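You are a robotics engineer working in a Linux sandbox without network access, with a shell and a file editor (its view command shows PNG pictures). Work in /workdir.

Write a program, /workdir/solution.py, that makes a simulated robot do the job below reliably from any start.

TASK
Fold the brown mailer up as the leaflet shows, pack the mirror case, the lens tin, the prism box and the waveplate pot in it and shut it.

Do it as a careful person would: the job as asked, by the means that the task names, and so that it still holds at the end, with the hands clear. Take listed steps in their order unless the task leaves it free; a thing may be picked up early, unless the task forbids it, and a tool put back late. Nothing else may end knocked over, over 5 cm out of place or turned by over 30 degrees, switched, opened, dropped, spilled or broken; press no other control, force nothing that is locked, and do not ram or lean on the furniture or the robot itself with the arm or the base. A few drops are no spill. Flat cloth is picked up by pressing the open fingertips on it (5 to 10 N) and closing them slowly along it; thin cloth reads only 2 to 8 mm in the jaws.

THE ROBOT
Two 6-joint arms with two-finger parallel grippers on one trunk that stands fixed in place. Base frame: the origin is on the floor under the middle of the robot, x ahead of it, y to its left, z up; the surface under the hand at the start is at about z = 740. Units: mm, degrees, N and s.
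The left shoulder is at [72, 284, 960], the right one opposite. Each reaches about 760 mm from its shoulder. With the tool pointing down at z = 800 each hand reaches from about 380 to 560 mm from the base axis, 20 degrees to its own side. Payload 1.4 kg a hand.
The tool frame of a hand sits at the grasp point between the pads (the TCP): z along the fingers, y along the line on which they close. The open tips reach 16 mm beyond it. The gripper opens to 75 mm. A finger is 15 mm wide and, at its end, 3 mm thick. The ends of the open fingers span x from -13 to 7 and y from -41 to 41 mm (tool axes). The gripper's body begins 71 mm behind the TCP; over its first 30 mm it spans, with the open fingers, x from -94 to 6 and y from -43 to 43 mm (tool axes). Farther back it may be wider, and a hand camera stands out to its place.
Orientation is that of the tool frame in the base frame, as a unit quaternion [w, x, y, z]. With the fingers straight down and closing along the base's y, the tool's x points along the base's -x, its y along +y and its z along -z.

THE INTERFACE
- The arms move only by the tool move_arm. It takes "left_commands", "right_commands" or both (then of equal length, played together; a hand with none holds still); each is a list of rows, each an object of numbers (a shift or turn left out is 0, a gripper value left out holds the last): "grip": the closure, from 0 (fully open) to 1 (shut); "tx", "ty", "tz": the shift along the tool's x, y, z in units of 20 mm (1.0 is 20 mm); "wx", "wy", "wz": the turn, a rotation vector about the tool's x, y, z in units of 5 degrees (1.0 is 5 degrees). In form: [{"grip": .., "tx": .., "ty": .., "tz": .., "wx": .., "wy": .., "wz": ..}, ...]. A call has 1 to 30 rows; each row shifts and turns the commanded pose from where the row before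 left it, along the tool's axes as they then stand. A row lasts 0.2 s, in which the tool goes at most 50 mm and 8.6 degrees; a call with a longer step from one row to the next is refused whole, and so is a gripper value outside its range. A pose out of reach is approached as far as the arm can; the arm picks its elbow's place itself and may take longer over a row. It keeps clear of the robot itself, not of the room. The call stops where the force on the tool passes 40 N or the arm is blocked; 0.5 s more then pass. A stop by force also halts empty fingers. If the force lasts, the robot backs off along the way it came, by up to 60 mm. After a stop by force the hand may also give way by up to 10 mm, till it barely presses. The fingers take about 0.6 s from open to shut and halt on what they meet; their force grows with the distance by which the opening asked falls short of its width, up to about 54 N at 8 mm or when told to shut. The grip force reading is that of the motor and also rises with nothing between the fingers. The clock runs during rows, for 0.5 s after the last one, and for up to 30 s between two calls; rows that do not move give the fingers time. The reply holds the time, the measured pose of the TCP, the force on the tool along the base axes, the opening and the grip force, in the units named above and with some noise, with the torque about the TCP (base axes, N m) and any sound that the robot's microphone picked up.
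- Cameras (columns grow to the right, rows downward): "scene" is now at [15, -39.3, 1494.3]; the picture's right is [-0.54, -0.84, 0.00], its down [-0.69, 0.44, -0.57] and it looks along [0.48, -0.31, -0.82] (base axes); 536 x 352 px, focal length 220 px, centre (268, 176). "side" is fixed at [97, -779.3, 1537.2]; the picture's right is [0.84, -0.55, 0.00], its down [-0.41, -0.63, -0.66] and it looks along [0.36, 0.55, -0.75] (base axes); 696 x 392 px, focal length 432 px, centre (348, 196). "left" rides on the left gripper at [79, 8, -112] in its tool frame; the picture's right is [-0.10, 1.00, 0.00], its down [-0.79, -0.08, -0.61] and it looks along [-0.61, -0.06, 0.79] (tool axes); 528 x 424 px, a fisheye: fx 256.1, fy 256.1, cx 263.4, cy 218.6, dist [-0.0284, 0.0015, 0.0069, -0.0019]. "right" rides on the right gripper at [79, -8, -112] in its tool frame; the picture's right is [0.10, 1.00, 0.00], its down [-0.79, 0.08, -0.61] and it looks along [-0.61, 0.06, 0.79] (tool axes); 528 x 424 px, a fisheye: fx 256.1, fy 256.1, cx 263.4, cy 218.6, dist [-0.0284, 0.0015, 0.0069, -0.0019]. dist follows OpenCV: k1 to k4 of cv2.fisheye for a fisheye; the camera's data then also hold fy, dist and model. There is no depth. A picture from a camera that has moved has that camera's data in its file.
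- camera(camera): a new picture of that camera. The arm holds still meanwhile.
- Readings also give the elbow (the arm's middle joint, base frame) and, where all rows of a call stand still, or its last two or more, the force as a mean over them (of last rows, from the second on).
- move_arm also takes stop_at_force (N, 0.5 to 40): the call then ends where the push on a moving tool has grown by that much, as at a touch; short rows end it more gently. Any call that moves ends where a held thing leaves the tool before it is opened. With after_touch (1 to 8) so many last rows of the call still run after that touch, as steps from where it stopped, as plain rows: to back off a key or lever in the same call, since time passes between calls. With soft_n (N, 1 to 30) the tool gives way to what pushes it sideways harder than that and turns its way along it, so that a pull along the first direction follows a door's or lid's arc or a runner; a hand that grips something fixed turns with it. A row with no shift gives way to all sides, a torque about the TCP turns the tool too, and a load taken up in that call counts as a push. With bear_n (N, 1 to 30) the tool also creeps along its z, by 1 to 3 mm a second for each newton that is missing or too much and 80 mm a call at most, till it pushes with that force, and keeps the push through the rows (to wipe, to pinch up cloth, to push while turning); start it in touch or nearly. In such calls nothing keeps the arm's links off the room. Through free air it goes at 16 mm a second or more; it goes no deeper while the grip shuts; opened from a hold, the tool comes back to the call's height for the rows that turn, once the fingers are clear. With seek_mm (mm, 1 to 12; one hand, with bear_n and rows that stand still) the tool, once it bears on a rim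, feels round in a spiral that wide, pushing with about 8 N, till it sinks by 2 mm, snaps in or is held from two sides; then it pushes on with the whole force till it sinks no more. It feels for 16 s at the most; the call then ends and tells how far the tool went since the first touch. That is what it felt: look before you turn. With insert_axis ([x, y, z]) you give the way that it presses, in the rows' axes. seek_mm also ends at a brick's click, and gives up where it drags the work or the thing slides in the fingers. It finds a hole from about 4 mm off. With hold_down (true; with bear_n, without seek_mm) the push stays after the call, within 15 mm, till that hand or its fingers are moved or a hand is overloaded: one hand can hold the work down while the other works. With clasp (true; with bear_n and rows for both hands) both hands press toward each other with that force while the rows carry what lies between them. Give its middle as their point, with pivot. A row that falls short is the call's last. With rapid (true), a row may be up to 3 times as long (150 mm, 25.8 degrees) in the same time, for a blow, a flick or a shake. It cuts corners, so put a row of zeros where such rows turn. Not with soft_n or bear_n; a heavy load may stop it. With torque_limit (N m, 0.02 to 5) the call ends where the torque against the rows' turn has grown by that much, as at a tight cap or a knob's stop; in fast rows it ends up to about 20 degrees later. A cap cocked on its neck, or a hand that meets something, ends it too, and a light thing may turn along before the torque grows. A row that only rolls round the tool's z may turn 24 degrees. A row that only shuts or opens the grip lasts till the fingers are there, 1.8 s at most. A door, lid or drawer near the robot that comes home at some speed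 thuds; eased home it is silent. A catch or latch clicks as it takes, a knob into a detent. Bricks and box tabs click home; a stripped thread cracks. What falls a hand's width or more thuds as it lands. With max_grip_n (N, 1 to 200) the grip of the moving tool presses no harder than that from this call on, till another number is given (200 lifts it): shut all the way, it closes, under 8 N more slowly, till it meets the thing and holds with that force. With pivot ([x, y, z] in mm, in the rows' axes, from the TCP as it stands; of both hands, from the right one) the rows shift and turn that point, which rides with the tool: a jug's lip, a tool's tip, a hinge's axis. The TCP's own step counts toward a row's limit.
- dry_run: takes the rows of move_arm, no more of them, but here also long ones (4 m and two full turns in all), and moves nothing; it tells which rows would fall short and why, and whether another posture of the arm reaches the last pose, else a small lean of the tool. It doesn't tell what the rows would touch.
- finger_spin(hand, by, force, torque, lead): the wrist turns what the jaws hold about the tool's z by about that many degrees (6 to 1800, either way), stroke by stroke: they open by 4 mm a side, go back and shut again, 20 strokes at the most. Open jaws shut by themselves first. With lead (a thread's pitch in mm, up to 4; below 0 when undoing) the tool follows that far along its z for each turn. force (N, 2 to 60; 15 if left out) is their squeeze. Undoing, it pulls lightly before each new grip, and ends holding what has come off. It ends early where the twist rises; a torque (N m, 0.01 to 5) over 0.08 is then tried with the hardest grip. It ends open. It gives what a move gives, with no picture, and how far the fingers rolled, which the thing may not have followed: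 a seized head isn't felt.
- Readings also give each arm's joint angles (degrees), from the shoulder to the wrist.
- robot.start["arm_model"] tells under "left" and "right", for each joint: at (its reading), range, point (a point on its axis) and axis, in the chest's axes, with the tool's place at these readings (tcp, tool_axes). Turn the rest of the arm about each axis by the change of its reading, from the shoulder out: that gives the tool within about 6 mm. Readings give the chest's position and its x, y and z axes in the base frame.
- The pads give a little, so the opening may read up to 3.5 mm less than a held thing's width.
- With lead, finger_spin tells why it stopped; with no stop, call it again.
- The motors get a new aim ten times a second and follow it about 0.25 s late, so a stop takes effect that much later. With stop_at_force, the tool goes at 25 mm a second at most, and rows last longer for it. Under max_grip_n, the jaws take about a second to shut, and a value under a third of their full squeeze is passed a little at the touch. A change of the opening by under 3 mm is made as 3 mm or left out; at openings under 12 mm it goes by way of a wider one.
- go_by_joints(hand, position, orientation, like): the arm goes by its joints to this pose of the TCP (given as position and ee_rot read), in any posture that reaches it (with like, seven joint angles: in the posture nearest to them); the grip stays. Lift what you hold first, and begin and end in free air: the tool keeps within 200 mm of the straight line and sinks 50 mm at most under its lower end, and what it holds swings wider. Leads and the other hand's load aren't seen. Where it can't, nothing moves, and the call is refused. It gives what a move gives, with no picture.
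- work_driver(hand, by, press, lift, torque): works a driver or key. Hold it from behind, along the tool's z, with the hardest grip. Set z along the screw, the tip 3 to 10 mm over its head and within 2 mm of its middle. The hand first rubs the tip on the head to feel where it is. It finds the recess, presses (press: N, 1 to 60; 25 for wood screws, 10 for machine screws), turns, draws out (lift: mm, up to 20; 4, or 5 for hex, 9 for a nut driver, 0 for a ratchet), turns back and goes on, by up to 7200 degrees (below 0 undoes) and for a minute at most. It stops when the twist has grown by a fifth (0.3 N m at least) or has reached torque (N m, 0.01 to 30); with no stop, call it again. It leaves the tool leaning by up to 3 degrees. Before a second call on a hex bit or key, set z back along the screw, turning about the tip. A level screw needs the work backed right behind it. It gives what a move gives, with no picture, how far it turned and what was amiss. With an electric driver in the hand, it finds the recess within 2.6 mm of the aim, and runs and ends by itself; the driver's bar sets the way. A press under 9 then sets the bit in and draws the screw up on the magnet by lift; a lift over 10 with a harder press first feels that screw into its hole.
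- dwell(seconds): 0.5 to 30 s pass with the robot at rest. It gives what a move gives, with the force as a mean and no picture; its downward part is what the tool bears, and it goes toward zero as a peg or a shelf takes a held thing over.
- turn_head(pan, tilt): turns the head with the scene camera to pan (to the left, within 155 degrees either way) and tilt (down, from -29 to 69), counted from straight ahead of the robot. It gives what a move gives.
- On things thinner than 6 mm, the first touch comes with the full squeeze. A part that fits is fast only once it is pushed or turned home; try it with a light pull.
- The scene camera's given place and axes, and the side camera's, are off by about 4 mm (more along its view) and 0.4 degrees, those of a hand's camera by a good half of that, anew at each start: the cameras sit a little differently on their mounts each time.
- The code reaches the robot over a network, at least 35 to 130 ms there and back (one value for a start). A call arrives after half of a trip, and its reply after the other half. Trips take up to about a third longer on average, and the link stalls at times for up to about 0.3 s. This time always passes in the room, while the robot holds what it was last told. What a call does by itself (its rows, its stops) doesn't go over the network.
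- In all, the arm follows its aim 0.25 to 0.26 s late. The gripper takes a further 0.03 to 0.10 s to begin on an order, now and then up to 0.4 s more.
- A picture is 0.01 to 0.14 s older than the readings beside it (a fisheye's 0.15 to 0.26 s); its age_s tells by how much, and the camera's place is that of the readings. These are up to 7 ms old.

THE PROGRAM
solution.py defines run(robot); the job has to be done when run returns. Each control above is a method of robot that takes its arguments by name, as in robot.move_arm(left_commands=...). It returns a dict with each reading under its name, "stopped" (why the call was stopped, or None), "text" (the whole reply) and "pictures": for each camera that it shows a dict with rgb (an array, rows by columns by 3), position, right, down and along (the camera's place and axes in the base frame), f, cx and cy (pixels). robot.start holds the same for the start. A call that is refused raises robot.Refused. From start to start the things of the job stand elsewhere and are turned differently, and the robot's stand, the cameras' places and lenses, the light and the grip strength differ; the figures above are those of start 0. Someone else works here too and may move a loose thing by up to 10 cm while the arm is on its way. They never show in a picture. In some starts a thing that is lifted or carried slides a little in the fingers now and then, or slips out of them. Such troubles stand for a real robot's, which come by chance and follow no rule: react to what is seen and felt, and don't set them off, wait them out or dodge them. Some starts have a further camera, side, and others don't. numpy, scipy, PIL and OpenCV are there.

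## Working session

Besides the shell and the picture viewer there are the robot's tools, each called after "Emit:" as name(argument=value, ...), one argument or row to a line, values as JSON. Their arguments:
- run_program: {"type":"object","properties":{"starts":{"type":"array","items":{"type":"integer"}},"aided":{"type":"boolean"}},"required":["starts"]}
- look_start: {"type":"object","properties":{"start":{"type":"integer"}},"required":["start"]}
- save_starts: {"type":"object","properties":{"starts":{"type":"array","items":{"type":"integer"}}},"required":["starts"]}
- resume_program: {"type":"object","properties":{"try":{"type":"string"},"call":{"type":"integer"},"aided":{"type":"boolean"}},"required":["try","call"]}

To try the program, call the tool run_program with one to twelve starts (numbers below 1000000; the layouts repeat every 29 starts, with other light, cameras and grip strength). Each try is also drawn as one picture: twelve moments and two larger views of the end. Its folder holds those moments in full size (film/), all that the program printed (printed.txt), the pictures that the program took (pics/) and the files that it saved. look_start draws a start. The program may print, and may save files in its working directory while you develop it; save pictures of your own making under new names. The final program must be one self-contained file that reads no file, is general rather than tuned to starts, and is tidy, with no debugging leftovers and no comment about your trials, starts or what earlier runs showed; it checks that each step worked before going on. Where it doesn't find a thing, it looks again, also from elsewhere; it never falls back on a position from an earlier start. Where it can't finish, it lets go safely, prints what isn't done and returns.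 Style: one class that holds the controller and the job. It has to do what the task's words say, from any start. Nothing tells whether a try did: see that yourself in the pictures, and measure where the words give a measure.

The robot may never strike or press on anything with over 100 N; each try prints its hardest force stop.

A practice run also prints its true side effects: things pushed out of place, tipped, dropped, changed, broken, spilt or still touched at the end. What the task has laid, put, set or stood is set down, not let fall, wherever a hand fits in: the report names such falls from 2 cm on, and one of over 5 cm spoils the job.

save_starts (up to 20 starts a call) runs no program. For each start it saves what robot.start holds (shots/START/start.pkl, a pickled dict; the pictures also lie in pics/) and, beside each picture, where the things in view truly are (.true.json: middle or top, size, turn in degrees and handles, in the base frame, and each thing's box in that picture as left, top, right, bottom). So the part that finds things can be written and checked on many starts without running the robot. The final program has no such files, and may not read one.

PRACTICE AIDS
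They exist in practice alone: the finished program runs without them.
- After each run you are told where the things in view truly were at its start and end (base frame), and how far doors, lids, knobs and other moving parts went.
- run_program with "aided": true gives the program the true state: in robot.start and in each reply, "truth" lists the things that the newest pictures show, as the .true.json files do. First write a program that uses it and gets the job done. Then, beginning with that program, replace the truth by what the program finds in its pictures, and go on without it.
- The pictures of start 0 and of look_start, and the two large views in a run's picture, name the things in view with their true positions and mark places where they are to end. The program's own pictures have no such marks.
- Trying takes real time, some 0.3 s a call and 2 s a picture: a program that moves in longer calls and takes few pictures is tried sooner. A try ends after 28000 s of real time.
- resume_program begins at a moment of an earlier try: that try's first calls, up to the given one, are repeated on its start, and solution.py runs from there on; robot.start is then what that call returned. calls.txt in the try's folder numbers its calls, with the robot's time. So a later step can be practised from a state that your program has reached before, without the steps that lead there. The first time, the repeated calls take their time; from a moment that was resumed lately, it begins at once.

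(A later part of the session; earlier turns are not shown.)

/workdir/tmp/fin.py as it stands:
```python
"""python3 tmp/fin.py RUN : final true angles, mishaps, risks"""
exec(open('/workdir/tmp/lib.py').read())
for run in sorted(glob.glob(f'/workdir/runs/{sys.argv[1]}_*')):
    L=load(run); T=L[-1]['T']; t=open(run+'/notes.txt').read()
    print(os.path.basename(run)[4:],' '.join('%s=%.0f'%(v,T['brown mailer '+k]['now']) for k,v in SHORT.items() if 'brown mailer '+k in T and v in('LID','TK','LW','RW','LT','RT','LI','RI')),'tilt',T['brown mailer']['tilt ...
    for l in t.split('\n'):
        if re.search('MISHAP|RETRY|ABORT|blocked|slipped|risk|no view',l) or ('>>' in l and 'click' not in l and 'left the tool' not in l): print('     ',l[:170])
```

Emit:
run_program(
  starts=[209,210,211,212,213,214,215,216],
  aided=true,
)

```text
start 209: the program ran to its end; ended at 1260 s after 648 calls; force stops 0; side effects: none; picture: runs/083_start209/film.png
truly, at the start (base frame, mm): brown mailer middle [349.0, -242.0, 741.0], turned -28.0 degrees; mirror case middle [298.0, 94.0, 749.0], turned -113.0 degrees; brown mailer inside top [350.0, -238.0, 743.0], turned -28.0 degrees; lens tin middle [409.0, 220.0, 749.0], turned 157.0 degrees; prism box middle [255.0, -434.0, 749.0], turned -64.0 degrees; waveplate pot middle [503.0, -479.0, 749.0], turned -150.0 degrees; brown mailer left lid wing middle [335.0, -12.0, 741.0], turned to 0.0 degrees (shut 90.0, open 0.0); brown mailer left back ear middle [276.0, -92.0, 741.0], turned to 0.0 degrees (shut 90.0, open 0.0); brown mailer front wall middle [302.0, -328.0, 741.0], turned to 0.0 degrees (shut 90.0, open 0.0); brown mailer right front ear middle [421.0, -391.0, 741.0], turned to -0.0 degrees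 (shut 90.0, open 0.0); brown mailer left wall top middle [195.0, -159.0, 741.0], turned to -0.0 degrees (shut 90.0, open 0.0); brown mailer left inner wall middle [164.0, -142.0, 741.0], turned to -0.0 degrees (shut 90.0, open 0.0); brown mailer left outer wall middle [225.0, -175.0, 741.0], turned to -0.0 degrees (shut 90.0, open 0.0); brown mailer lid middle [441.0, -70.0, 741.0], turned to 0.0 degrees (shut 90.0, open 0.0); brown mailer back wall middle [395.0, -155.0, 741.0], turned to -0.0 degrees (shut 90.0, open 0.0); brown mailer tuck flap middle [485.0, 11.0, 741.0], turned to -0.0 degrees (shut 90.0, open 0.0)
truly, at the end (base frame, mm): brown mailer middle [375.0, 2.0, 741.0], turned -89.0 degrees; mirror case middle [412.0, -30.0, 752.0], turned -88.0 degrees; brown mailer inside top [379.0, 2.0, 743.0], turned -89.0 degrees; lens tin middle [415.0, 31.0, 752.0], turned 169.0 degrees; prism box middle [355.0, 34.0, 752.0], turned 1.0 degrees; waveplate pot middle [349.0, -30.0, 752.0], turned -126.0 degrees; brown mailer left wall top middle [373.0, 107.0, 804.0], turned to 93.6 degrees (shut 90.0, open 0.0); brown mailer right wall top middle [377.0, -103.0, 804.0], turned to 93.1 degrees (shut 90.0, open 0.0); brown mailer left front ear middle [336.0, 107.0, 772.0], turned to 89.6 degrees (shut 90.0, open 0.0); brown mailer right front ear middle [340.0, -104.0, 772.0], turned to 89.6 degrees (shut 90.0, open 0.0); brown mailer left outer wall middle [373.0, 111.0, 773.0], turned to 89.6 degrees (shut 90.0, open 0.0); brown mailer right outer wall middle [377.0, -106.0, 773.0], turned to 89.6 degrees (shut 90.0, open 0.0); brown mailer left inner wall middle [373.0, 104.0, 773.0], turned to 85.8 degrees (shut 90.0, open 0.0); brown mailer left lid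 wing middle [373.0, 97.0, 779.0], turned to 94.4 degrees (shut 90.0, open 0.0); brown mailer right inner wall middle [377.0, -99.0, 773.0], turned to 86.2 degrees (shut 90.0, open 0.0)
truly, parts that move: brown mailer left lid wing turns from 90 (shut) to 0 (open) degrees: 0 at the start, 0 to 172 on the way, 94.4 at the end; brown mailer left back ear turns from 90 (shut) to 0 (open) degrees: 0 at the start, -23.7 to 146.3 on the way, 89.6 at the end; brown mailer front wall turns from 90 (shut) to 0 (open) degrees: 0 at the start, -0.1 to 146.1 on the way, 89.3 at the end; brown mailer right front ear turns from 90 (shut) to 0 (open) degrees: -0 at the start, -26.9 to 151.3 on the way, 89.6 at the end; brown mailer left wall top turns from 90 (shut) to 0 (open) degrees: -0 at the start, -1.3 to 98.5 on the way, 93.6 at the end; brown mailer left inner wall turns from 90 (shut) to 0 (open) degrees: -0 at the start, -1.3 to 109.1 on the way, 85.8 at the end; brown mailer left outer wall turns from 90 (shut) to 0 (open) degrees: -0 at the start, -0 to 89.9 on the way, 89.6 at the end; brown mailer lid turns from 90 (shut) to 0 (open) degrees: 0 at the start, -38.6 to 91.1 on the way, 91 at the end
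Trying to loosen the walls: INJECTED swing:535 hold:731 loosen_walls:856 act:1928
Trying to fold the right ears in: INJECTED fold_ears:933 act:1928
Trying to fold the left ears in: INJECTED fold_ears:935 act:1928
Trying to square the back wall: INJECTED swing:535 square_back_wall:978 act:1928
Trying to roll the right side in: INJECTED swing:535 roll_side:1002 act:1928
Trying to roll the left side in: INJECTED swing:535 withdraw:802 release:781 pinch:756 take_hold:791 roll_side:1001 act:1928
Trying to pack the waveplate pot: INJECTED rise:748 leave_box:1525 put_in:1561 act:1928
Trying to shut the lid: INJECTED swing:535 press_lid:1124 shut_lid:1117 act:1928
DONE 648

start 210: the program ran to its end; ended at 1102 s after 540 calls; force stops 1, the hardest at 42 N; side effects: wj mailer front is still touched; picture: runs/083_start210/film.png
truly, at the start (base frame, mm): brown mailer middle [325.0, -87.0, 741.0], turned -95.0 degrees; mirror case middle [441.0, 304.0, 749.0], turned -98.0 degrees; brown mailer inside top [329.0, -87.0, 743.0], turned -95.0 degrees; lens tin middle [351.0, 282.0, 749.0], turned -175.0 degrees; prism box middle [318.0, -484.0, 749.0], turned 102.0 degrees; waveplate pot middle [517.0, -318.0, 749.0], turned -139.0 degrees; brown mailer right outer wall middle [313.0, -227.0, 741.0], turned to 0.0 degrees (shut 90.0, open 0.0); brown mailer right wall top middle [310.0, -261.0, 741.0], turned to 0.0 degrees (shut 90.0, open 0.0); brown mailer left front ear middle [240.0, 55.0, 741.0], turned to -0.0 degrees (shut 90.0, open 0.0); brown mailer right inner wall middle [307.0, -295.0, 741.0], turned to 0.0 degrees (shut 90.0, open 0.0); brown mailer left outer wall middle [337.0, 52.0, 741.0], turned to 0.0 degrees (shut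 90.0, open 0.0); brown mailer right back ear middle [410.0, -230.0, 741.0], turned to 0.0 degrees (shut 90.0, open 0.0); brown mailer left wall top middle [340.0, 87.0, 741.0], turned to 0.0 degrees (shut 90.0, open 0.0); brown mailer right front ear middle [217.0, -213.0, 741.0], turned to -0.0 degrees (shut 90.0, open 0.0); brown mailer front wall middle [227.0, -79.0, 741.0], turned to 0.0 degrees (shut 90.0, open 0.0); brown mailer left inner wall middle [342.0, 121.0, 741.0], turned to 0.0 degrees (shut 90.0, open 0.0)
truly, at the end (base frame, mm): brown mailer middle [386.0, 8.0, 742.0], turned -91.0 degrees; mirror case middle [442.0, 401.0, 749.0], turned -74.0 degrees; brown mailer inside top [390.0, 8.0, 743.0], turned -91.0 degrees; lens tin middle [366.0, 452.0, 749.0], turned -144.0 degrees; prism box middle [318.0, -484.0, 749.0], turned 102.0 degrees; waveplate pot middle [465.0, -418.0, 749.0], turned -146.0 degrees; brown mailer left front ear middle [350.0, 113.0, 772.0], turned to 89.6 degrees (shut 90.0, open 0.0); brown mailer front wall middle [319.0, 9.0, 773.0], turned to 89.3 degrees (shut 90.0, open 0.0); brown mailer left inner wall middle [387.0, 109.0, 774.0], turned to 96.6 degrees (shut 90.0, open 0.0); brown mailer left wall top middle [387.0, 113.0, 805.0], turned to 82.7 degrees (shut 90.0, open 0.0); brown mailer left outer wall middle [387.0, 116.0, 773.0], turned to 89.6 degrees (shut 90.0, open 0.0); brown mailer left back ear middle [424.0, 112.0, 772.0], turned to 89.6 degrees (shut 90.0, open 0.0); brown mailer right inner wall middle [383.0, -167.0, 792.0], turned to 21.7 degrees (shut 90.0, open 0.0); brown mailer back wall middle [452.0, 7.0, 773.0], turned to 89.7 degrees (shut 90.0, open 0.0); brown mailer left lid wing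 middle [454.0, 127.0, 871.0], turned to 1.1 degrees (shut 90.0, open 0.0); brown mailer lid middle [452.0, 7.0, 870.0], turned to 0.3 degrees (shut 90.0, open 0.0)
truly, parts that move: brown mailer right outer wall turns from 90 (shut) to 0 (open) degrees: 0 at the start, 0 to 88 on the way, 11.8 at the end; brown mailer right wall top turns from 90 (shut) to 0 (open) degrees: 0 at the start, -1.2 to 107.7 on the way, 52.4 at the end; brown mailer left front ear turns from 90 (shut) to 0 (open) degrees: -0 at the start, -22.4 to 150.4 on the way, 89.6 at the end; brown mailer right inner wall turns from 90 (shut) to 0 (open) degrees: 0 at the start, -1.2 to 52.9 on the way, 21.7 at the end; brown mailer left outer wall turns from 90 (shut) to 0 (open) degrees: 0 at the start, 0 to 89.8 on the way, 89.6 at the end; brown mailer right back ear turns from 90 (shut) to 0 (open) degrees: 0 at the start, -23.9 to 153.1 on the way, 89.4 at the end; brown mailer left wall top turns from 90 (shut) to 0 (open) degrees: 0 at the start, -0.1 to 98.1 on the way, 82.7 at the end; brown mailer right front ear turns from 90 (shut) to 0 (open) degrees: -0 at the start, -22.4 to 152 on the way, 88.9 at the end
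Trying to clear the table: the waveplate pot is not in the fingers
Trying to stand the front wall up: INJECTED rise:748 fold_front_wall:914 act:1928
Trying to fold the left ears in: INJECTED swing:535 fold_ears:926 act:1928
Trying to raise the right side: INJECTED raise_side:963 act:1928
Trying to square the back wall: INJECTED square_back_wall:980 act:1928
Trying to roll the right side in: INJECTED roll_side:1006 act:1928
Trying to roll the right side in: stopped in row 6 (right hand): the force on the tool passed its limit at 42 N (the readings are from after the stop); the commanded pose is now the measured one
ABORT #538 RuntimeError('could not roll the right side in') go:1867

start 211: the program ran to its end; ended at 464 s after 264 calls; force stops 0; side effects: none; picture: runs/083_start211/film.png
truly, at the start (base frame, mm): brown mailer middle [291.0, -105.0, 741.0], turned -57.0 degrees; mirror case middle [245.0, 230.0, 749.0], turned -118.0 degrees; brown mailer inside top [294.0, -103.0, 743.0], turned -57.0 degrees; lens tin middle [394.0, 190.0, 749.0], turned 110.0 degrees; prism box middle [192.0, -333.0, 749.0], turned -9.0 degrees; waveplate pot middle [306.0, -447.0, 749.0], turned 104.0 degrees; brown mailer right front ear middle [282.0, -271.0, 741.0], turned to -0.0 degrees (shut 90.0, open 0.0); brown mailer left back ear middle [299.0, 61.0, 741.0], turned to 0.0 degrees (shut 90.0, open 0.0); brown mailer left outer wall middle [215.0, 13.0, 741.0], turned to 0.0 degrees (shut 90.0, open 0.0); brown mailer right outer wall middle [366.0, -223.0, 741.0], turned to 0.0 degrees (shut 90.0, open 0.0); brown mailer left wall top middle [196.0, 42.0, 741.0], turned to 0.0 degrees (shut 90.0, open 0.0); brown mailer right wall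 top middle [385.0, -252.0, 741.0], turned to 0.0 degrees (shut 90.0, open 0.0); brown mailer left inner wall middle [177.0, 71.0, 741.0], turned to 0.0 degrees (shut 90.0, open 0.0); brown mailer right inner wall middle [404.0, -281.0, 741.0], turned to 0.0 degrees (shut 90.0, open 0.0); brown mailer front wall middle [208.0, -158.0, 741.0], turned to 0.0 degrees (shut 90.0, open 0.0); brown mailer left lid wing middle [390.0, 103.0, 741.0], turned to 0.0 degrees (shut 90.0, open 0.0)
truly, at the end (base frame, mm): brown mailer middle [343.0, -112.0, 741.0], turned -14.0 degrees; mirror case middle [381.0, 437.0, 749.0], turned -158.0 degrees; brown mailer inside top [344.0, -108.0, 743.0], turned -14.0 degrees; lens tin middle [488.0, 415.0, 749.0], turned 142.0 degrees; prism box middle [386.0, -401.0, 749.0], turned -17.0 degrees; waveplate pot middle [306.0, -447.0, 749.0], turned 104.0 degrees; brown mailer front wall middle [320.0, -204.0, 755.0], turned to 26.3 degrees (shut 90.0, open 0.0); brown mailer left front ear middle [190.0, -171.0, 755.0], turned to 0.0 degrees (shut 90.0, open 0.0); brown mailer right front ear middle [452.0, -235.0, 755.0], turned to 0.0 degrees (shut 90.0, open 0.0); brown mailer tuck flap middle [386.0, 65.0, 930.0], turned to -0.4 degrees (shut 90.0, open 0.0); brown mailer left lid wing middle [257.0, 47.0, 852.0], turned to 0.1 degrees (shut 90.0, open 0.0)
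truly, parts that move: brown mailer right front ear turns from 90 (shut) to 0 (open) degrees: -0 at the start, -0 to 0.1 on the way, 0 at the end; brown mailer left back ear turns from 90 (shut) to 0 (open) degrees: 0 at the start, -0.3 to 0.1 on the way, -0.3 at the end; brown mailer left outer wall turns from 90 (shut) to 0 (open) degrees: 0 at the start, 0 to 0.9 on the way, 0.1 at the end; brown mailer right outer wall turns from 90 (shut) to 0 (open) degrees: 0 at the start, 0 to 0.7 on the way, 0 at the end; brown mailer left wall top turns from 90 (shut) to 0 (open) degrees: 0 at the start, -1.2 to 0 on the way, -0.1 at the end; brown mailer right wall top turns from 90 (shut) to 0 (open) degrees: 0 at the start, 0 to 0.3 on the way, 0.2 at the end; brown mailer left inner wall turns from 90 (shut) to 0 (open) degrees: 0 at the start, -1.2 to 0 on the way, -0.2 at the end; brown mailer right inner wall turns from 90 (shut) to 0 (open) degrees: 0 at the start, 0 to 0.1 on the way, 0.1 at the end
Trying to stand the back wall up: INJECTED fold_back_wall:886 act:1928
Trying to stand the back wall up: a pose is out of reach
Trying to stand the back wall up: a pose is out of reach
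Trying to stand the back wall up: a pose is out of reach
ABORT #262 RuntimeError('could not stand the back wall up') go:1867

start 212: the program ran to its end; ended at 954 s after 429 calls; force stops 0; side effects: wj mailer front is still touched; picture: runs/083_start212/film.png
truly, at the start (base frame, mm): brown mailer middle [311.0, -14.0, 741.0], turned -81.0 degrees; mirror case middle [489.0, 344.0, 749.0], turned 61.0 degrees; brown mailer inside top [315.0, -13.0, 743.0], turned -81.0 degrees; lens tin middle [349.0, 282.0, 749.0], turned 167.0 degrees; prism box middle [367.0, -501.0, 749.0], turned 165.0 degrees; waveplate pot middle [300.0, -354.0, 749.0], turned 52.0 degrees; brown mailer left outer wall middle [289.0, 124.0, 741.0], turned to 0.0 degrees (shut 90.0, open 0.0); brown mailer left back ear middle [385.0, 135.0, 741.0], turned to 0.0 degrees (shut 90.0, open 0.0); brown mailer left wall top middle [283.0, 159.0, 741.0], turned to 0.0 degrees (shut 90.0, open 0.0); brown mailer right outer wall middle [333.0, -152.0, 741.0], turned to 0.0 degrees (shut 90.0, open 0.0); brown mailer left inner wall middle [277.0, 193.0, 741.0], turned to 0.0 degrees (shut 90.0, open 0.0); brown mailer back wall middle [408.0, 2.0, 741.0], turned to -0.0 degrees (shut 90.0, open 0.0); brown mailer right wall top middle [339.0, -186.0, 741.0], turned to 0.0 degrees (shut 90.0, open 0.0); brown mailer left front ear middle [194.0, 104.0, 741.0], turned to -0.0 degrees (shut 90.0, open 0.0); brown mailer right front ear middle [237.0, -162.0, 741.0], turned to -0.0 degrees (shut 90.0, open 0.0); brown mailer right inner wall middle [345.0, -220.0, 741.0], turned to 0.0 degrees (shut 90.0, open 0.0)
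truly, at the end (base frame, mm): brown mailer middle [392.0, 8.0, 742.0], turned -88.0 degrees; mirror case middle [479.0, 418.0, 749.0], turned 106.0 degrees; brown mailer inside top [396.0, 8.0, 743.0], turned -88.0 degrees; lens tin middle [387.0, 435.0, 749.0], turned -168.0 degrees; prism box middle [367.0, -501.0, 749.0], turned 165.0 degrees; waveplate pot middle [300.0, -354.0, 749.0], turned 52.0 degrees; brown mailer left front ear middle [353.0, 112.0, 772.0], turned to 88.9 degrees (shut 90.0, open 0.0); brown mailer front wall middle [326.0, 6.0, 773.0], turned to 89.2 degrees (shut 90.0, open 0.0); brown mailer left outer wall middle [389.0, 142.0, 760.0], turned to 36.2 degrees (shut 90.0, open 0.0); brown mailer left wall top middle [388.0, 170.0, 781.0], turned to 0.8 degrees (shut 90.0, open 0.0); brown mailer left back ear middle [432.0, 116.0, 776.0], turned to 86.0 degrees (shut 90.0, open 0.0); brown mailer left inner wall middle [387.0, 197.0, 802.0], turned to 0.9 degrees (shut 90.0, open 0.0); brown mailer right inner wall middle [397.0, -152.0, 789.0], turned to 48.0 degrees (shut 90.0, open 0.0); brown mailer back wall middle [464.0, 10.0, 773.0], turned to 80.3 degrees (shut 90.0, open 0.0); brown mailer right wall top middle [397.0, -163.0, 758.0], turned to 54.0 degrees (shut 90.0, open 0.0); brown mailer left lid wing middle [478.0, 131.0, 869.0], turned to -0.0 degrees (shut 90.0, open 0.0)
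truly, parts that move: brown mailer left outer wall turns from 90 (shut) to 0 (open) degrees: 0 at the start, 0 to 84.7 on the way, 36.2 at the end; brown mailer left back ear turns from 90 (shut) to 0 (open) degrees: 0 at the start, -22.4 to 145.7 on the way, 86 at the end; brown mailer left wall top turns from 90 (shut) to 0 (open) degrees: 0 at the start, -1.1 to 6.6 on the way, 0.8 at the end; brown mailer right outer wall turns from 90 (shut) to 0 (open) degrees: 0 at the start, 0 to 90.2 on the way, 12 at the end; brown mailer left inner wall turns from 90 (shut) to 0 (open) degrees: 0 at the start, -1.1 to 5.8 on the way, 0.9 at the end; brown mailer back wall turns from 90 (shut) to 0 (open) degrees: -0 at the start, -0 to 145.6 on the way, 80.3 at the end; brown mailer right wall top turns from 90 (shut) to 0 (open) degrees: 0 at the start, -0.2 to 98.7 on the way, 54 at the end; brown mailer left front ear turns from 90 (shut) to 0 (open) degrees: -0 at the start, -17.9 to 150.3 on the way, 88.9 at the end
Trying to loosen the walls: INJECTED lift_front_edge:835 loosen_walls:857 act:1928
Trying to stand the back wall up: INJECTED fold_back_wall:897 act:1928
Trying to roll the right side in: INJECTED roll_side:1012 act:1928
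Trying to roll the right side in: the mailer is not to be seen as it should be
ABORT #427 RuntimeError('could not roll the right side in') go:1867

start 213: the program ran to its end; ended at 1144 s after 583 calls; force stops 0; side effects: none; picture: runs/083_start213/film.png
truly, at the start (base frame, mm): brown mailer middle [525.0, 65.0, 741.0], turned 44.0 degrees; mirror case middle [457.0, 386.0, 749.0], turned 78.0 degrees; brown mailer inside top [522.0, 68.0, 743.0], turned 44.0 degrees; lens tin middle [684.0, 326.0, 749.0], turned -7.0 degrees; prism box middle [390.0, -381.0, 749.0], turned 173.0 degrees; waveplate pot middle [473.0, -243.0, 749.0], turned -31.0 degrees; brown mailer lid middle [390.0, 205.0, 741.0], turned to -0.0 degrees (shut 90.0, open 0.0); brown mailer left inner wall middle [374.0, -80.0, 741.0], turned to 0.0 degrees (shut 90.0, open 0.0); brown mailer left lid wing middle [302.0, 123.0, 741.0], turned to 0.0 degrees (shut 90.0, open 0.0); brown mailer tuck flap middle [326.0, 272.0, 741.0], turned to -0.0 degrees (shut 90.0, open 0.0); brown mailer left wall top middle [399.0, -56.0, 741.0], turned to 0.0 degrees (shut 90.0, open 0.0); brown mailer back wall middle [457.0, 136.0, 741.0], turned to -0.0 degrees (shut 90.0, open 0.0); brown mailer left outer wall middle [424.0, -32.0, 741.0], turned to 0.0 degrees (shut 90.0, open 0.0); brown mailer left back ear middle [361.0, 41.0, 741.0], turned to 0.0 degrees (shut 90.0, open 0.0); brown mailer right lid wing middle [476.0, 290.0, 741.0], turned to 0.0 degrees (shut 90.0, open 0.0); brown mailer left front ear middle [495.0, -98.0, 741.0], turned to -0.0 degrees (shut 90.0, open 0.0)
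truly, at the end (base frame, mm): brown mailer middle [374.0, -1.0, 741.0], turned -91.0 degrees; brown mailer inside top [378.0, -1.0, 743.0], turned -91.0 degrees; lens tin middle [413.0, 27.0, 752.0], turned -11.0 degrees; prism box middle [356.0, 32.0, 752.0], turned 180.0 degrees; waveplate pot middle [352.0, -30.0, 752.0], turned -39.0 degrees; brown mailer right wall top middle [372.0, -106.0, 804.0], turned to 93.5 degrees (shut 90.0, open 0.0); brown mailer left wall top middle [377.0, 104.0, 804.0], turned to 93.9 degrees (shut 90.0, open 0.0); brown mailer right front ear middle [335.0, -105.0, 772.0], turned to 89.6 degrees (shut 90.0, open 0.0); brown mailer left front ear middle [340.0, 105.0, 772.0], turned to 89.6 degrees (shut 90.0, open 0.0); brown mailer right outer wall middle [372.0, -110.0, 773.0], turned to 89.6 degrees (shut 90.0, open 0.0); brown mailer left outer wall middle [377.0, 107.0, 773.0], turned to 89.6 degrees (shut 90.0, open 0.0); brown mailer right inner wall middle [372.0, -102.0, 773.0], turned to 85.8 degrees (shut 90.0, open 0.0); brown mailer right lid wing middle [372.0, -96.0, 779.0], turned to 94.3 degrees (shut 90.0, open 0.0); brown mailer left inner wall middle [376.0, 100.0, 773.0], turned to 85.5 degrees (shut 90.0, open 0.0)
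truly, parts that move: brown mailer lid turns from 90 (shut) to 0 (open) degrees: -0 at the start, -51 to 90.9 on the way, 90.8 at the end; brown mailer left inner wall turns from 90 (shut) to 0 (open) degrees: 0 at the start, -1.5 to 110.9 on the way, 85.5 at the end; brown mailer left lid wing turns from 90 (shut) to 0 (open) degrees: 0 at the start, 0 to 172 on the way, 94.4 at the end; brown mailer tuck flap turns from 90 (shut) to 0 (open) degrees: -0 at the start, -0.9 to 118.1 on the way, 88.8 at the end; brown mailer left wall top turns from 90 (shut) to 0 (open) degrees: 0 at the start, -1.5 to 98.2 on the way, 93.9 at the end; brown mailer back wall turns from 90 (shut) to 0 (open) degrees: -0 at the start, -0 to 146.3 on the way, 91.2 at the end; brown mailer left outer wall turns from 90 (shut) to 0 (open) degrees: 0 at the start, 0 to 90 on the way, 89.6 at the end; brown mailer left back ear turns from 90 (shut) to 0 (open) degrees: 0 at the start, -24.2 to 145.5 on the way, 89.6 at the end
Trying to clear the table: the mirror case is not in the fingers
Trying to fold the right ears in: INJECTED swing:535 pinch:761 take_hold:791 fold_ears:925 act:1928
Trying to roll the right side in: INJECTED swing:535 roll_side:1002 act:1928
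Trying to roll the left side in: INJECTED unpinch:775 release:780 pinch:756 take_hold:791 roll_side:1001 act:1928
Trying to fold the tuck flap: INJECTED fold_tuck:1085 act:1928
DONE 583

start 214: the program ran to its end; ended at 1240 s after 633 calls; force stops 0; side effects: none; picture: runs/083_start214/film.png
truly, at the start (base frame, mm): brown mailer middle [533.0, -39.0, 741.0], turned 110.0 degrees; mirror case middle [454.0, 286.0, 749.0], turned -77.0 degrees; brown mailer inside top [530.0, -40.0, 743.0], turned 110.0 degrees; lens tin middle [548.0, 246.0, 749.0], turned 105.0 degrees; prism box middle [360.0, -413.0, 749.0], turned 36.0 degrees; waveplate pot middle [550.0, -420.0, 749.0], turned -77.0 degrees; brown mailer right back ear middle [396.0, 54.0, 741.0], turned to 0.0 degrees (shut 90.0, open 0.0); brown mailer right lid wing middle [308.0, 6.0, 741.0], turned to 0.0 degrees (shut 90.0, open 0.0); brown mailer right inner wall middle [460.0, 157.0, 741.0], turned to 0.0 degrees (shut 90.0, open 0.0); brown mailer right wall top middle [472.0, 125.0, 741.0], turned to 0.0 degrees (shut 90.0, open 0.0); brown mailer right outer wall middle [485.0, 92.0, 741.0], turned to 0.0 degrees (shut 90.0, open 0.0); brown mailer tuck flap middle [264.0, -139.0, 741.0], turned to -0.0 degrees (shut 90.0, open 0.0); brown mailer lid middle [351.0, -107.0, 741.0], turned to 0.0 degrees (shut 90.0, open 0.0); brown mailer left lid wing middle [392.0, -220.0, 741.0], turned to 0.0 degrees (shut 90.0, open 0.0); brown mailer back wall middle [441.0, -73.0, 741.0], turned to -0.0 degrees (shut 90.0, open 0.0); brown mailer right front ear middle [577.0, 121.0, 741.0], turned to -0.0 degrees (shut 90.0, open 0.0)
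truly, at the end (base frame, mm): brown mailer middle [374.0, -41.0, 741.0], turned -103.0 degrees; mirror case middle [400.0, -92.0, 752.0], turned -100.0 degrees; brown mailer inside top [378.0, -41.0, 743.0], turned -103.0 degrees; lens tin middle [418.0, -30.0, 752.0], turned 98.0 degrees; prism box middle [362.0, -7.0, 752.0], turned -13.0 degrees; waveplate pot middle [340.0, -69.0, 752.0], turned -75.0 degrees; brown mailer right wall top middle [351.0, -143.0, 804.0], turned to 94.7 degrees (shut 90.0, open 0.0); brown mailer right outer wall middle [350.0, -146.0, 773.0], turned to 89.6 degrees (shut 90.0, open 0.0); brown mailer right front ear middle [315.0, -135.0, 772.0], turned to 89.6 degrees (shut 90.0, open 0.0); brown mailer right inner wall middle [352.0, -139.0, 773.0], turned to 84.6 degrees (shut 90.0, open 0.0); brown mailer right lid wing middle [353.0, -133.0, 779.0], turned to 94.4 degrees (shut 90.0, open 0.0)
truly, parts that move: brown mailer right back ear turns from 90 (shut) to 0 (open) degrees: 0 at the start, -25.6 to 147.7 on the way, 89.6 at the end; brown mailer right lid wing turns from 90 (shut) to 0 (open) degrees: 0 at the start, -0.6 to 172 on the way, 94.4 at the end; brown mailer right inner wall turns from 90 (shut) to 0 (open) degrees: 0 at the start, -1.6 to 107.6 on the way, 84.6 at the end; brown mailer right wall top turns from 90 (shut) to 0 (open) degrees: 0 at the start, -1.6 to 98.2 on the way, 94.7 at the end; brown mailer right outer wall turns from 90 (shut) to 0 (open) degrees: 0 at the start, -0.1 to 89.9 on the way, 89.6 at the end; brown mailer tuck flap turns from 90 (shut) to 0 (open) degrees: -0 at the start, -0.8 to 110.8 on the way, 88.6 at the end; brown mailer lid turns from 90 (shut) to 0 (open) degrees: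 0 at the start, -39.6 to 91 on the way, 91 at the end; brown mailer left lid wing turns from 90 (shut) to 0 (open) degrees: 0 at the start, 0 to 172 on the way, 89.1 at the end
Trying to loosen the walls: INJECTED lift_front_edge:831 loosen_walls:857 act:1928
Trying to fold the left ears in: INJECTED pinch:763 carry:807 take_hold:788 fold_ears:925 act:1928
Trying to roll the left side in: INJECTED roll_side:1019 act:1928
Trying to roll the right side in: INJECTED swing:535 withdraw:802 roll_side:1029 act:1928
Trying to fold the right wing: INJECTED swing:535 hold:731 fold_wing:1053 act:1928
Trying to pack the lens tin: INJECTED let_go:1419 put_in:1560 act:1928
Trying to shut the lid: INJECTED shut_lid:1113 act:1928
DONE 633

start 215: the program ran to its end; ended at 2127 s after 1095 calls; force stops 1, the hardest at 40 N; side effects: none; picture: runs/083_start215/film.png
truly, at the start (base frame, mm): brown mailer middle [439.0, 67.0, 741.0], turned -72.0 degrees; mirror case middle [642.0, 506.0, 749.0], turned 175.0 degrees; brown mailer inside top [443.0, 68.0, 743.0], turned -72.0 degrees; lens tin middle [539.0, 325.0, 749.0], turned 98.0 degrees; prism box middle [532.0, -349.0, 749.0], turned 117.0 degrees; waveplate pot middle [330.0, -178.0, 749.0], turned -56.0 degrees; brown mailer left inner wall middle [374.0, 265.0, 741.0], turned to 0.0 degrees (shut 90.0, open 0.0); brown mailer left wall top middle [384.0, 233.0, 741.0], turned to 0.0 degrees (shut 90.0, open 0.0); brown mailer right front ear middle [390.0, -92.0, 741.0], turned to -0.0 degrees (shut 90.0, open 0.0); brown mailer left outer wall middle [395.0, 200.0, 741.0], turned to 0.0 degrees (shut 90.0, open 0.0); brown mailer left front ear middle [305.0, 165.0, 741.0], turned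 to -0.0 degrees (shut 90.0, open 0.0); brown mailer right inner wall middle [505.0, -132.0, 741.0], turned to 0.0 degrees (shut 90.0, open 0.0); brown mailer right wall top middle [494.0, -99.0, 741.0], turned to 0.0 degrees (shut 90.0, open 0.0)
truly, at the end (base frame, mm): brown mailer right wall top middle [384.0, -110.0, 804.0], turned to 94.3 degrees (shut 90.0, open 0.0); brown mailer left wall top middle [389.0, 101.0, 804.0], turned to 92.0 degrees (shut 90.0, open 0.0); brown mailer right outer wall middle [384.0, -113.0, 773.0], turned to 89.6 degrees (shut 90.0, open 0.0); brown mailer right inner wall middle [384.0, -106.0, 773.0], turned to 85.0 degrees (shut 90.0, open 0.0); brown mailer right lid wing middle [384.0, -100.0, 779.0], turned to 94.1 degrees (shut 90.0, open 0.0)
truly, parts that move: brown mailer left inner wall turns from 90 (shut) to 0 (open) degrees: 0 at the start, -1.6 to 110.5 on the way, 87.4 at the end; brown mailer left wall top turns from 90 (shut) to 0 (open) degrees: 0 at the start, -1.6 to 98.2 on the way, 92 at the end; brown mailer right front ear turns from 90 (shut) to 0 (open) degrees: -0 at the start, -24.7 to 152.5 on the way, 89.6 at the end; brown mailer left outer wall turns from 90 (shut) to 0 (open) degrees: 0 at the start, 0 to 90.2 on the way, 89.6 at the end; brown mailer left front ear turns from 90 (shut) to 0 (open) degrees: -0 at the start, -24.7 to 151.4 on the way, 89.6 at the end; brown mailer right inner wall turns from 90 (shut) to 0 (open) degrees: 0 at the start, 0 to 108 on the way, 85 at the end; brown mailer right wall top turns from 90 (shut) to 0 (open) degrees: 0 at the start, 0 to 97.7 on the way, 94.3 at the end; brown mailer left back ear turns from 90 (shut) to 0 (open) degrees: 0 at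 the start, -16 to 144.7 on the way, 89.6 at the end
Trying to stand the front wall up: INJECTED rise:748 fold_front_wall:914 act:1928
Trying to roll the left side in: stopped in row 2 (right hand): the force on the tool passed its limit at 40 N (the readings are from after the stop); the commanded pose is now the measured one
Trying to fold the tuck flap: INJECTED fold_tuck:1080 act:1928
Trying to pack the mirror case: INJECTED leave_box:1526 put_in:1561 act:1928
Trying to pack the lens tin: INJECTED pick:1396 put_in:1543 act:1928
Trying to pack the prism box: the prism box does not get down into the box
Trying to pack the prism box: the prism box does not get down into the box
Trying to pack the waveplate pot: INJECTED swing:535 pinch:761 carry:807 straighten:1034 put_in:1534 act:1928
Trying to shut the lid: INJECTED shut_lid:1113 act:1928
ABORT #1093 RuntimeError('could not shut the lid') go:1867

start 216: the program ran to its end; ended at 1223 s after 626 calls; force stops 0; side effects: none; picture: runs/083_start216/film.png
truly, at the start (base frame, mm): brown mailer middle [471.0, -135.0, 741.0], turned -110.0 degrees; mirror case middle [508.0, 185.0, 749.0], turned 147.0 degrees; brown mailer inside top [475.0, -137.0, 743.0], turned -110.0 degrees; lens tin middle [411.0, 215.0, 749.0], turned -9.0 degrees; prism box middle [419.0, -436.0, 749.0], turned 35.0 degrees; waveplate pot middle [568.0, -432.0, 749.0], turned 151.0 degrees; brown mailer left front ear middle [426.0, 24.0, 741.0], turned to -0.0 degrees (shut 90.0, open 0.0); brown mailer front wall middle [379.0, -102.0, 741.0], turned to 0.0 degrees (shut 90.0, open 0.0); brown mailer right front ear middle [334.0, -229.0, 741.0], turned to -0.0 degrees (shut 90.0, open 0.0); brown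 mailer right outer wall middle [423.0, -267.0, 741.0], turned to 0.0 degrees (shut 90.0, open 0.0); brown mailer right wall top middle [411.0, -300.0, 741.0], turned to 0.0 degrees (shut 90.0, open 0.0); brown mailer right inner wall middle [400.0, -332.0, 741.0], turned to 0.0 degrees (shut 90.0, open 0.0); brown mailer left outer wall middle [518.0, -4.0, 741.0], turned to 0.0 degrees (shut 90.0, open 0.0); brown mailer left wall top middle [530.0, 29.0, 741.0], turned to 0.0 degrees (shut 90.0, open 0.0); brown mailer left inner wall middle [542.0, 61.0, 741.0], turned to 0.0 degrees (shut 90.0, open 0.0); brown mailer right back ear middle [516.0, -295.0, 741.0], turned to 0.0 degrees (shut 90.0, open 0.0)
truly, at the end (base frame, mm): brown mailer middle [380.0, -4.0, 741.0], turned -90.0 degrees; mirror case middle [416.0, -34.0, 752.0], turned 180.0 degrees; brown mailer inside top [384.0, -4.0, 743.0], turned -90.0 degrees; lens tin middle [417.0, 26.0, 752.0], turned 4.0 degrees; prism box middle [362.0, 30.0, 752.0], turned 1.0 degrees; waveplate pot middle [356.0, -33.0, 752.0], turned 167.0 degrees; brown mailer right wall top middle [380.0, -109.0, 804.0], turned to 93.0 degrees (shut 90.0, open 0.0); brown mailer left wall top middle [380.0, 101.0, 804.0], turned to 92.6 degrees (shut 90.0, open 0.0); brown mailer left front ear middle [343.0, 101.0, 772.0], turned to 89.6 degrees (shut 90.0, open 0.0); brown mailer right outer wall middle [380.0, -112.0, 773.0], turned to 89.6 degrees (shut 90.0, open 0.0); brown mailer left outer wall middle [380.0, 105.0, 773.0], turned to 89.6 degrees (shut 90.0, open 0.0); brown mailer right inner wall middle [380.0, -105.0, 773.0], turned to 86.4 degrees (shut 90.0, open 0.0); brown mailer right lid wing middle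 [379.0, -99.0, 779.0], turned to 95.0 degrees (shut 90.0, open 0.0)
truly, parts that move: brown mailer left front ear turns from 90 (shut) to 0 (open) degrees: -0 at the start, -20.4 to 153.1 on the way, 89.6 at the end; brown mailer front wall turns from 90 (shut) to 0 (open) degrees: 0 at the start, 0 to 143.7 on the way, 89.2 at the end; brown mailer right front ear turns from 90 (shut) to 0 (open) degrees: -0 at the start, -20.4 to 154.8 on the way, 89.6 at the end; brown mailer right outer wall turns from 90 (shut) to 0 (open) degrees: 0 at the start, -0.1 to 90.4 on the way, 89.6 at the end; brown mailer right wall top turns from 90 (shut) to 0 (open) degrees: 0 at the start, -1.6 to 98.2 on the way, 93 at the end; brown mailer right inner wall turns from 90 (shut) to 0 (open) degrees: 0 at the start, -1.6 to 107.9 on the way, 86.4 at the end; brown mailer left outer wall turns from 90 (shut) to 0 (open) degrees: 0 at the start, 0 to 90.4 on the way, 89.6 at the end; brown mailer left wall top turns from 90 (shut) to 0 (open) degrees: 0 at the start, 0 to 98.4 on the way, 92.6 at the end
Trying to loosen the walls: INJECTED lift_front_edge:835 loosen_walls:857 act:1928
Trying to raise the left side: INJECTED raise_side:963 act:1928
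Trying to roll the left side in: INJECTED roll_side:1003 act:1928
Trying to roll the right side in: INJECTED swing:535 withdraw:802 release:781 pinch:756 take_hold:791 roll_side:1001 act:1928
Trying to pack the mirror case: INJECTED leave_box:1526 put_in:1561 act:1928
Trying to pack the lens tin: the lens tin is not in the fingers
DONE 626
```

```bash
cd /workdir
python3 tmp/fin.py 083 | grep -v "risk\|INJECTED\|RETRY" | cut -c1-150; echo; sed -n '/== state 11/,$p' runs/083_start210/notes.txt | grep -v "^drag\|^pinch [0-9]" | cut -c1-150; echo; sed -n '/== state 10/,$p' runs/083_start212/notes.txt | grep -v "^drag\|^pinch [0-9]" | cut -c1-150
```

```text
start209 LID=91 TK=88 LT=94 LI=86 RT=93 RI=86 LW=94 RW=93 tilt 0
start210 LID=0 TK=-0 LT=83 LI=97 RT=52 RI=22 LW=1 RW=-0 tilt 0
      MISHAP clear the table: the waveplate pot is not in the fingers #58 d=-0,-0,-0
       >> 444 stopped in row 6 (right hand): the force on the tool passed its limit at 42 N (the readings are from after the stop); the commanded pose
      MISHAP roll the right side in: stopped in row 6 (right hand): the force on the tool passed its limit at 42 N (the readings are from after the st
      ABORT #538 RuntimeError('could not roll the right side in') go:1867
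start211 LID=1 TK=-0 LT=-0 LI=-0 RT=0 RI=0 LW=0 RW=0 tilt 0
       >> 226 right hand out of reach, approached as far as the arm can: row 8 (row 8: the arm would meet the robot's body; short by 4.0 mm and 1.0 de
      MISHAP stand the back wall up: a pose is out of reach #226 d=1,1,0 BW=60
       >> 230 right hand out of reach, approached as far as the arm can: row 1 (row 1: the arm would meet the robot's body; short by 4.0 mm and 0.0 de
       >> 239 right hand out of reach, approached as far as the arm can: row 8 (row 8: the arm would meet the robot's body; short by 11.0 mm and 2.0 d
      MISHAP stand the back wall up: a pose is out of reach #239 d=0,2,-0
       >> 243 right hand out of reach, approached as far as the arm can: row 1 (row 1: the arm would meet the robot's body; short by 4.0 mm and 0.0 de
       >> 252 right hand out of reach, approached as far as the arm can: row 8 (row 8: the arm would meet the robot's body; short by 13.0 mm and 3.0 d
      MISHAP stand the back wall up: a pose is out of reach #252 d=0,1,-1
       >> 257 right hand out of reach, approached as far as the arm can: row 1 (row 1: the arm would meet the robot's body; short by 12.0 mm and 0.0 d
      ABORT #262 RuntimeError('could not stand the back wall up') go:1867
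start212 LID=0 TK=-1 LT=1 LI=1 RT=54 RI=48 LW=-0 RW=1 tilt 0
      MISHAP roll the right side in: the mailer is not to be seen as it should be #330 d=-0,-0,-0
      ABORT #427 RuntimeError('could not roll the right side in') go:1867
start213 LID=91 TK=89 LT=94 LI=86 RT=94 RI=86 LW=94 RW=94 tilt 0
      MISHAP clear the table: the mirror case is not in the fingers #58 d=-0,-0,-0
start214 LID=91 TK=89 LT=93 LI=86 RT=95 RI=85 LW=89 RW=94 tilt 0
start215 LID=91 TK=88 LT=92 LI=87 RT=94 RI=85 LW=93 RW=94 tilt 0
       >> 315 stopped in row 2 (right hand): the force on the tool passed its limit at 40 N (the readings are from after the stop); the commanded pose
      MISHAP roll the left side in: stopped in row 2 (right hand): the force on the tool passed its limit at 40 N (the readings are from after the sto
      blocked #440 d=11,2,2 tilt 1 | l [34 30 24] e[5 3 8] F[0 0 1] w50.9
      blocked #542 d=-3,5,1 | l [-24 36 30] e[7 7 14] F[-1 -1 3] w46.3
      blocked #543 d=-2,6,1 LID=-4 | l [-26 30 26] e[5 6 10] F[-1 0 1] w46.3
      blocked #544 d=-2,7,2 | l [-26 25 25] e[5 6 9] F[0 -1 1] w46.3
      blocked #545 d=-2,8,2 tilt 2 | l [-25 41 26] e[6 7 10] F[-1 -1 2] w46.3
      blocked #585 d=-93,22,9 tilt 2 LID=16 RW=115 | r [-42 3 51] e[-9 26 35] F[2 -2 10] w38.9
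      blocked #586 d=-92,18,10 | r [-42 -2 50] e[-9 26 34] F[2 -2 10] w38.9
      blocked #587 d=-90,14,11 tilt 1 RW=118 | r [-43 -6 48] e[-10 27 32] F[2 -1 10] w38.9
      blocked #588 d=-90,15,11 tilt 9 LID=22 | r [-43 2 50] e[-10 20 34] F[1 -3 10] w38.9
      MISHAP pack the prism box: the prism box does not get down into the box #589 d=-92,22,12 tilt 6
      blocked #683 d=-71,37,1 FW=91 | r [-35 -10 77] e[-2 13 61] F[4 -3 23] w38.9
      blocked #684 d=-71,37,1 | r [-36 -10 77] e[-3 18 61] F[3 -1 24] w38.9
      blocked #685 d=-71,37,1 | r [-36 -9 78] e[-3 24 62] F[4 0 22] w38.9
      blocked #686 d=-72,37,1 | r [-36 -8 77] e[-3 10 61] F[4 -4 24] w38.9
      MISHAP pack the prism box: the prism box does not get down into the box #687 d=-72,37,1
      blocked #792 d=-56,6,1 tilt 2 | r [-39 -19 23] e[-6 4 7] F[0 0 1] w38.9
      blocked #930 d=-7,5,1 | r [25 -20 29] e[-6 4 13] F[1 -2 7] w40.1
      blocked #931 d=-7,5,1 | r [27 -23 29] e[-4 6 13] F[1 -1 7] w40.1
      blocked #932 d=-7,5,1 | r [26 -28 29] e[-5 6 13] F[0 -1 7] w40.1
      blocked #933 d=-7,6,1 | r [24 -14 30] e[-7 5 14] F[0 -1 6] w40.1
      ABORT #1093 RuntimeError('could not shut the lid') go:1867
start216 LID=91 TK=89 LT=93 LI=87 RT=93 RI=86 LW=94 RW=95 tilt 0
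      MISHAP pack the lens tin: the lens tin is not in the fingers #481 d=0,-2,-0

== state 11 roll the left side in call 397
 fit 0.93 FW~90(89) BW~88(88) LID~1(1) #402 d=1,1,1 RO=38
pinch #405 d=-0,-0,1 | l [-68 -68 35] e[0 -1 0] F[0 1 2] w2.0
 fit 0.92 FW~90(89) BW~88(88) #407 d=-0,1,0
MISHAP roll the right side in: INJECTED roll_side:1006 act:1928 #411 d=-0,1,0 RBE=89 RO=83 RT=93 RI=12
 fit 0.92 w2452/967/3245 LID~1(1) #421 d=0,1,0 RBE=87 RO=47 RT=53 RI=2
RETRY roll the right side in #421
 fit 0.93 FW~89(89) BW~88(88) LID~0(1) #422 d=1,1,0
pinch #425 d=1,-0,0 | l [-36 -67 37] e[0 0 2] F[0 0 3] w2.4
 fit 0.92 FW~89(90) BW~89(88) LID~-1(0) #431 d=1,1,-0
pinch #434 d=1,-2,0 | l [-69 -69 33] e[0 -2 -2] F[0 -1 1] w2.0
 fit 0.89 FW~89(90) BW~89(88) #436 d=-0,1,-0
T #440 d=-0,1,0 RO=52 RT=108 RI=4 | r [112 -7 65] e[11 -5 9] F[6 -4 16] w56.4
I #441 d=-0,1,0 RFE=151 RBE=152 RO=62 RT=64 RI=53 | r [101 -7 65] e[8 -4 52] F[8 -8 33] w41.8
 >> 444 stopped in row 6 (right hand): the force on the tool passed its limit at 42 N (the readings are from after the stop); the commanded pose is no
MISHAP roll the right side in: stopped in row 6 (right hand): the force on the tool passed its limit at 42 N (the readings are from after the stop); t
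 fit 0.91 w2435/874/3404 LID~0(0) #454 d=1,2,0 RFE=90 RBE=90 RO=47 RT=59 RI=24
RETRY roll the right side in #454
 fit 0.91 FW~89(89) BW~90(88) LID~-0(0) #455 d=1,2,0
pinch #458 d=1,-1,0 BW=90 | l [-66 -68 34] e[2 -1 -1] F[-1 -2 2] w2.0
 fit 0.90 FW~89(89) BW~90(90) #460 d=1,-0,-0
T #464 d=1,1,0 RO=0 RT=71 RI=28 | r [111 -7 47] e[10 -5 -9] F[1 1 2] w56.1
I #465 d=1,1,0 RO=15 RT=57 RI=23 | r [95 -6 12] e[2 -3 -1] F[1 0 1] w43.2
 fit 0.83 w3157/1830/2402/3178/1850/3967 LID~-0(0) #499 d=-1,0,-0
RETRY roll the right side in #499
T #503 d=-1,1,0 RO=9 RT=53 | r [113 -17 42] e[12 -16 -14] F[0 0 2] w56.1
I #504 d=-1,1,0 RO=12 RI=22 | r [96 -7 12] e[3 -4 -1] F[2 -2 1] w42.8
 fit 0.82 w3488/2193/2262/3443/2153/2253 LID~-0(0) #538 d=-1,1,0 RO=12
RETRY roll the right side in #538
ABORT #538 RuntimeError('could not roll the right side in') go:1867
end #540 d=-1,1,-0

== state 10 square the back wall call 301
T #305 d=-0,0,-1 RBE=89 RO=83 RT=92 RI=12 | r [101 -4 54] e[-1 -3 -2] F[0 1 3] w56.4
I #306 d=-0,0,-1 RBE=92 RO=90 RT=99 RI=49 | r [89 -1 17] e[-4 2 4] F[0 -1 2] w41.9
MISHAP roll the right side in: INJECTED roll_side:1012 act:1928 #307 d=-0,0,-1 RBE=90 RT=96 RI=65
 >> 308 stopped in row 3 (right hand): the held thing left the tool; the commanded pose is now the measured one
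 ! swing left risk 2.0 ends [-26 143]
 fit 0.92 w619/2277/4573 LID~0(0) #319 d=-1,-0,0 FW=85 RFE=90 LO=37 RT=76 RI=95
RETRY roll the right side in #319
 fit 0.92 FW~91(85) BW~86(86) LID~1(0) #320 d=-1,-0,-0
pinch #323 d=-0,-0,0 FW=88 | l [-67 -67 35] e[1 0 0] F[0 1 3] w2.3
 fit 0.69 w2033/1973 FW~91(89) BW~85(86) #325 d=-20,-0,-4
 fit 0.69 w2067/2030 FW~91(89) BW~84(86) #326 d=-21,0,-4
 fit 0.68 w2154/2133 FW~91(89) BW~83(86) #328 d=-26,2,-5
 fit 0.68 w2025/1926 FW~91(89) BW~84(86) #330 d=-24,-1,-5
MISHAP roll the right side in: the mailer is not to be seen as it should be #330 d=-0,-0,-0
 fit 0.89 w2449/1016/3507 LID~-4(0) #341 d=1,-0,0 FW=84 BW=83 RO=50 RT=55 RI=47
RETRY roll the right side in #341
 fit 0.89 FW~91(84) BW~84(83) LID~-3(0) #342 d=1,0,-0
pinch #345 d=2,1,0 FW=89 | l [-70 -65 32] e[-2 2 -3] F[0 -1 1] w2.3
 fit 0.86 w880/835 FW~91(89) BW~84(82) #347 d=2,-0,0
T #351 d=2,-0,0 RBE=83 RO=10 RT=79 RI=66 | r [116 -10 43] e[14 -9 -13] F[1 1 2] w55.8
I #352 d=2,-0,0 RFE=94 RBE=94 RO=14 RT=98 RI=84 | r [97 -5 13] e[4 -2 0] F[2 0 2] w42.9
 >> 377 stopped in row 6 (right hand): the held thing left the tool; the commanded pose is now the measured one
 fit 0.78 w2814/1338/2670/2819/1327/2738 LID~-6(0) #388 d=-1,-0,-1 BW=80 RBE=85
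RETRY roll the right side in #388
T #392 d=-1,-0,-1 RO=0 RT=56 RI=58 | r [105 -11 53] e[3 -10 -3] F[-2 0 4] w55.8
I #393 d=-1,-0,-1 RO=3 RT=66 RI=60 | r [93 -1 16] e[-1 2 3] F[0 0 0] w42.6
 fit 0.77 w2664/1371/2763/2719/1382/2811 LID~-7(0) #427 d=-2,-0,-1 RBE=85 RO=12
RETRY roll the right side in #427
ABORT #427 RuntimeError('could not roll the right side in') go:1867
end #429 d=-2,-0,-1
```

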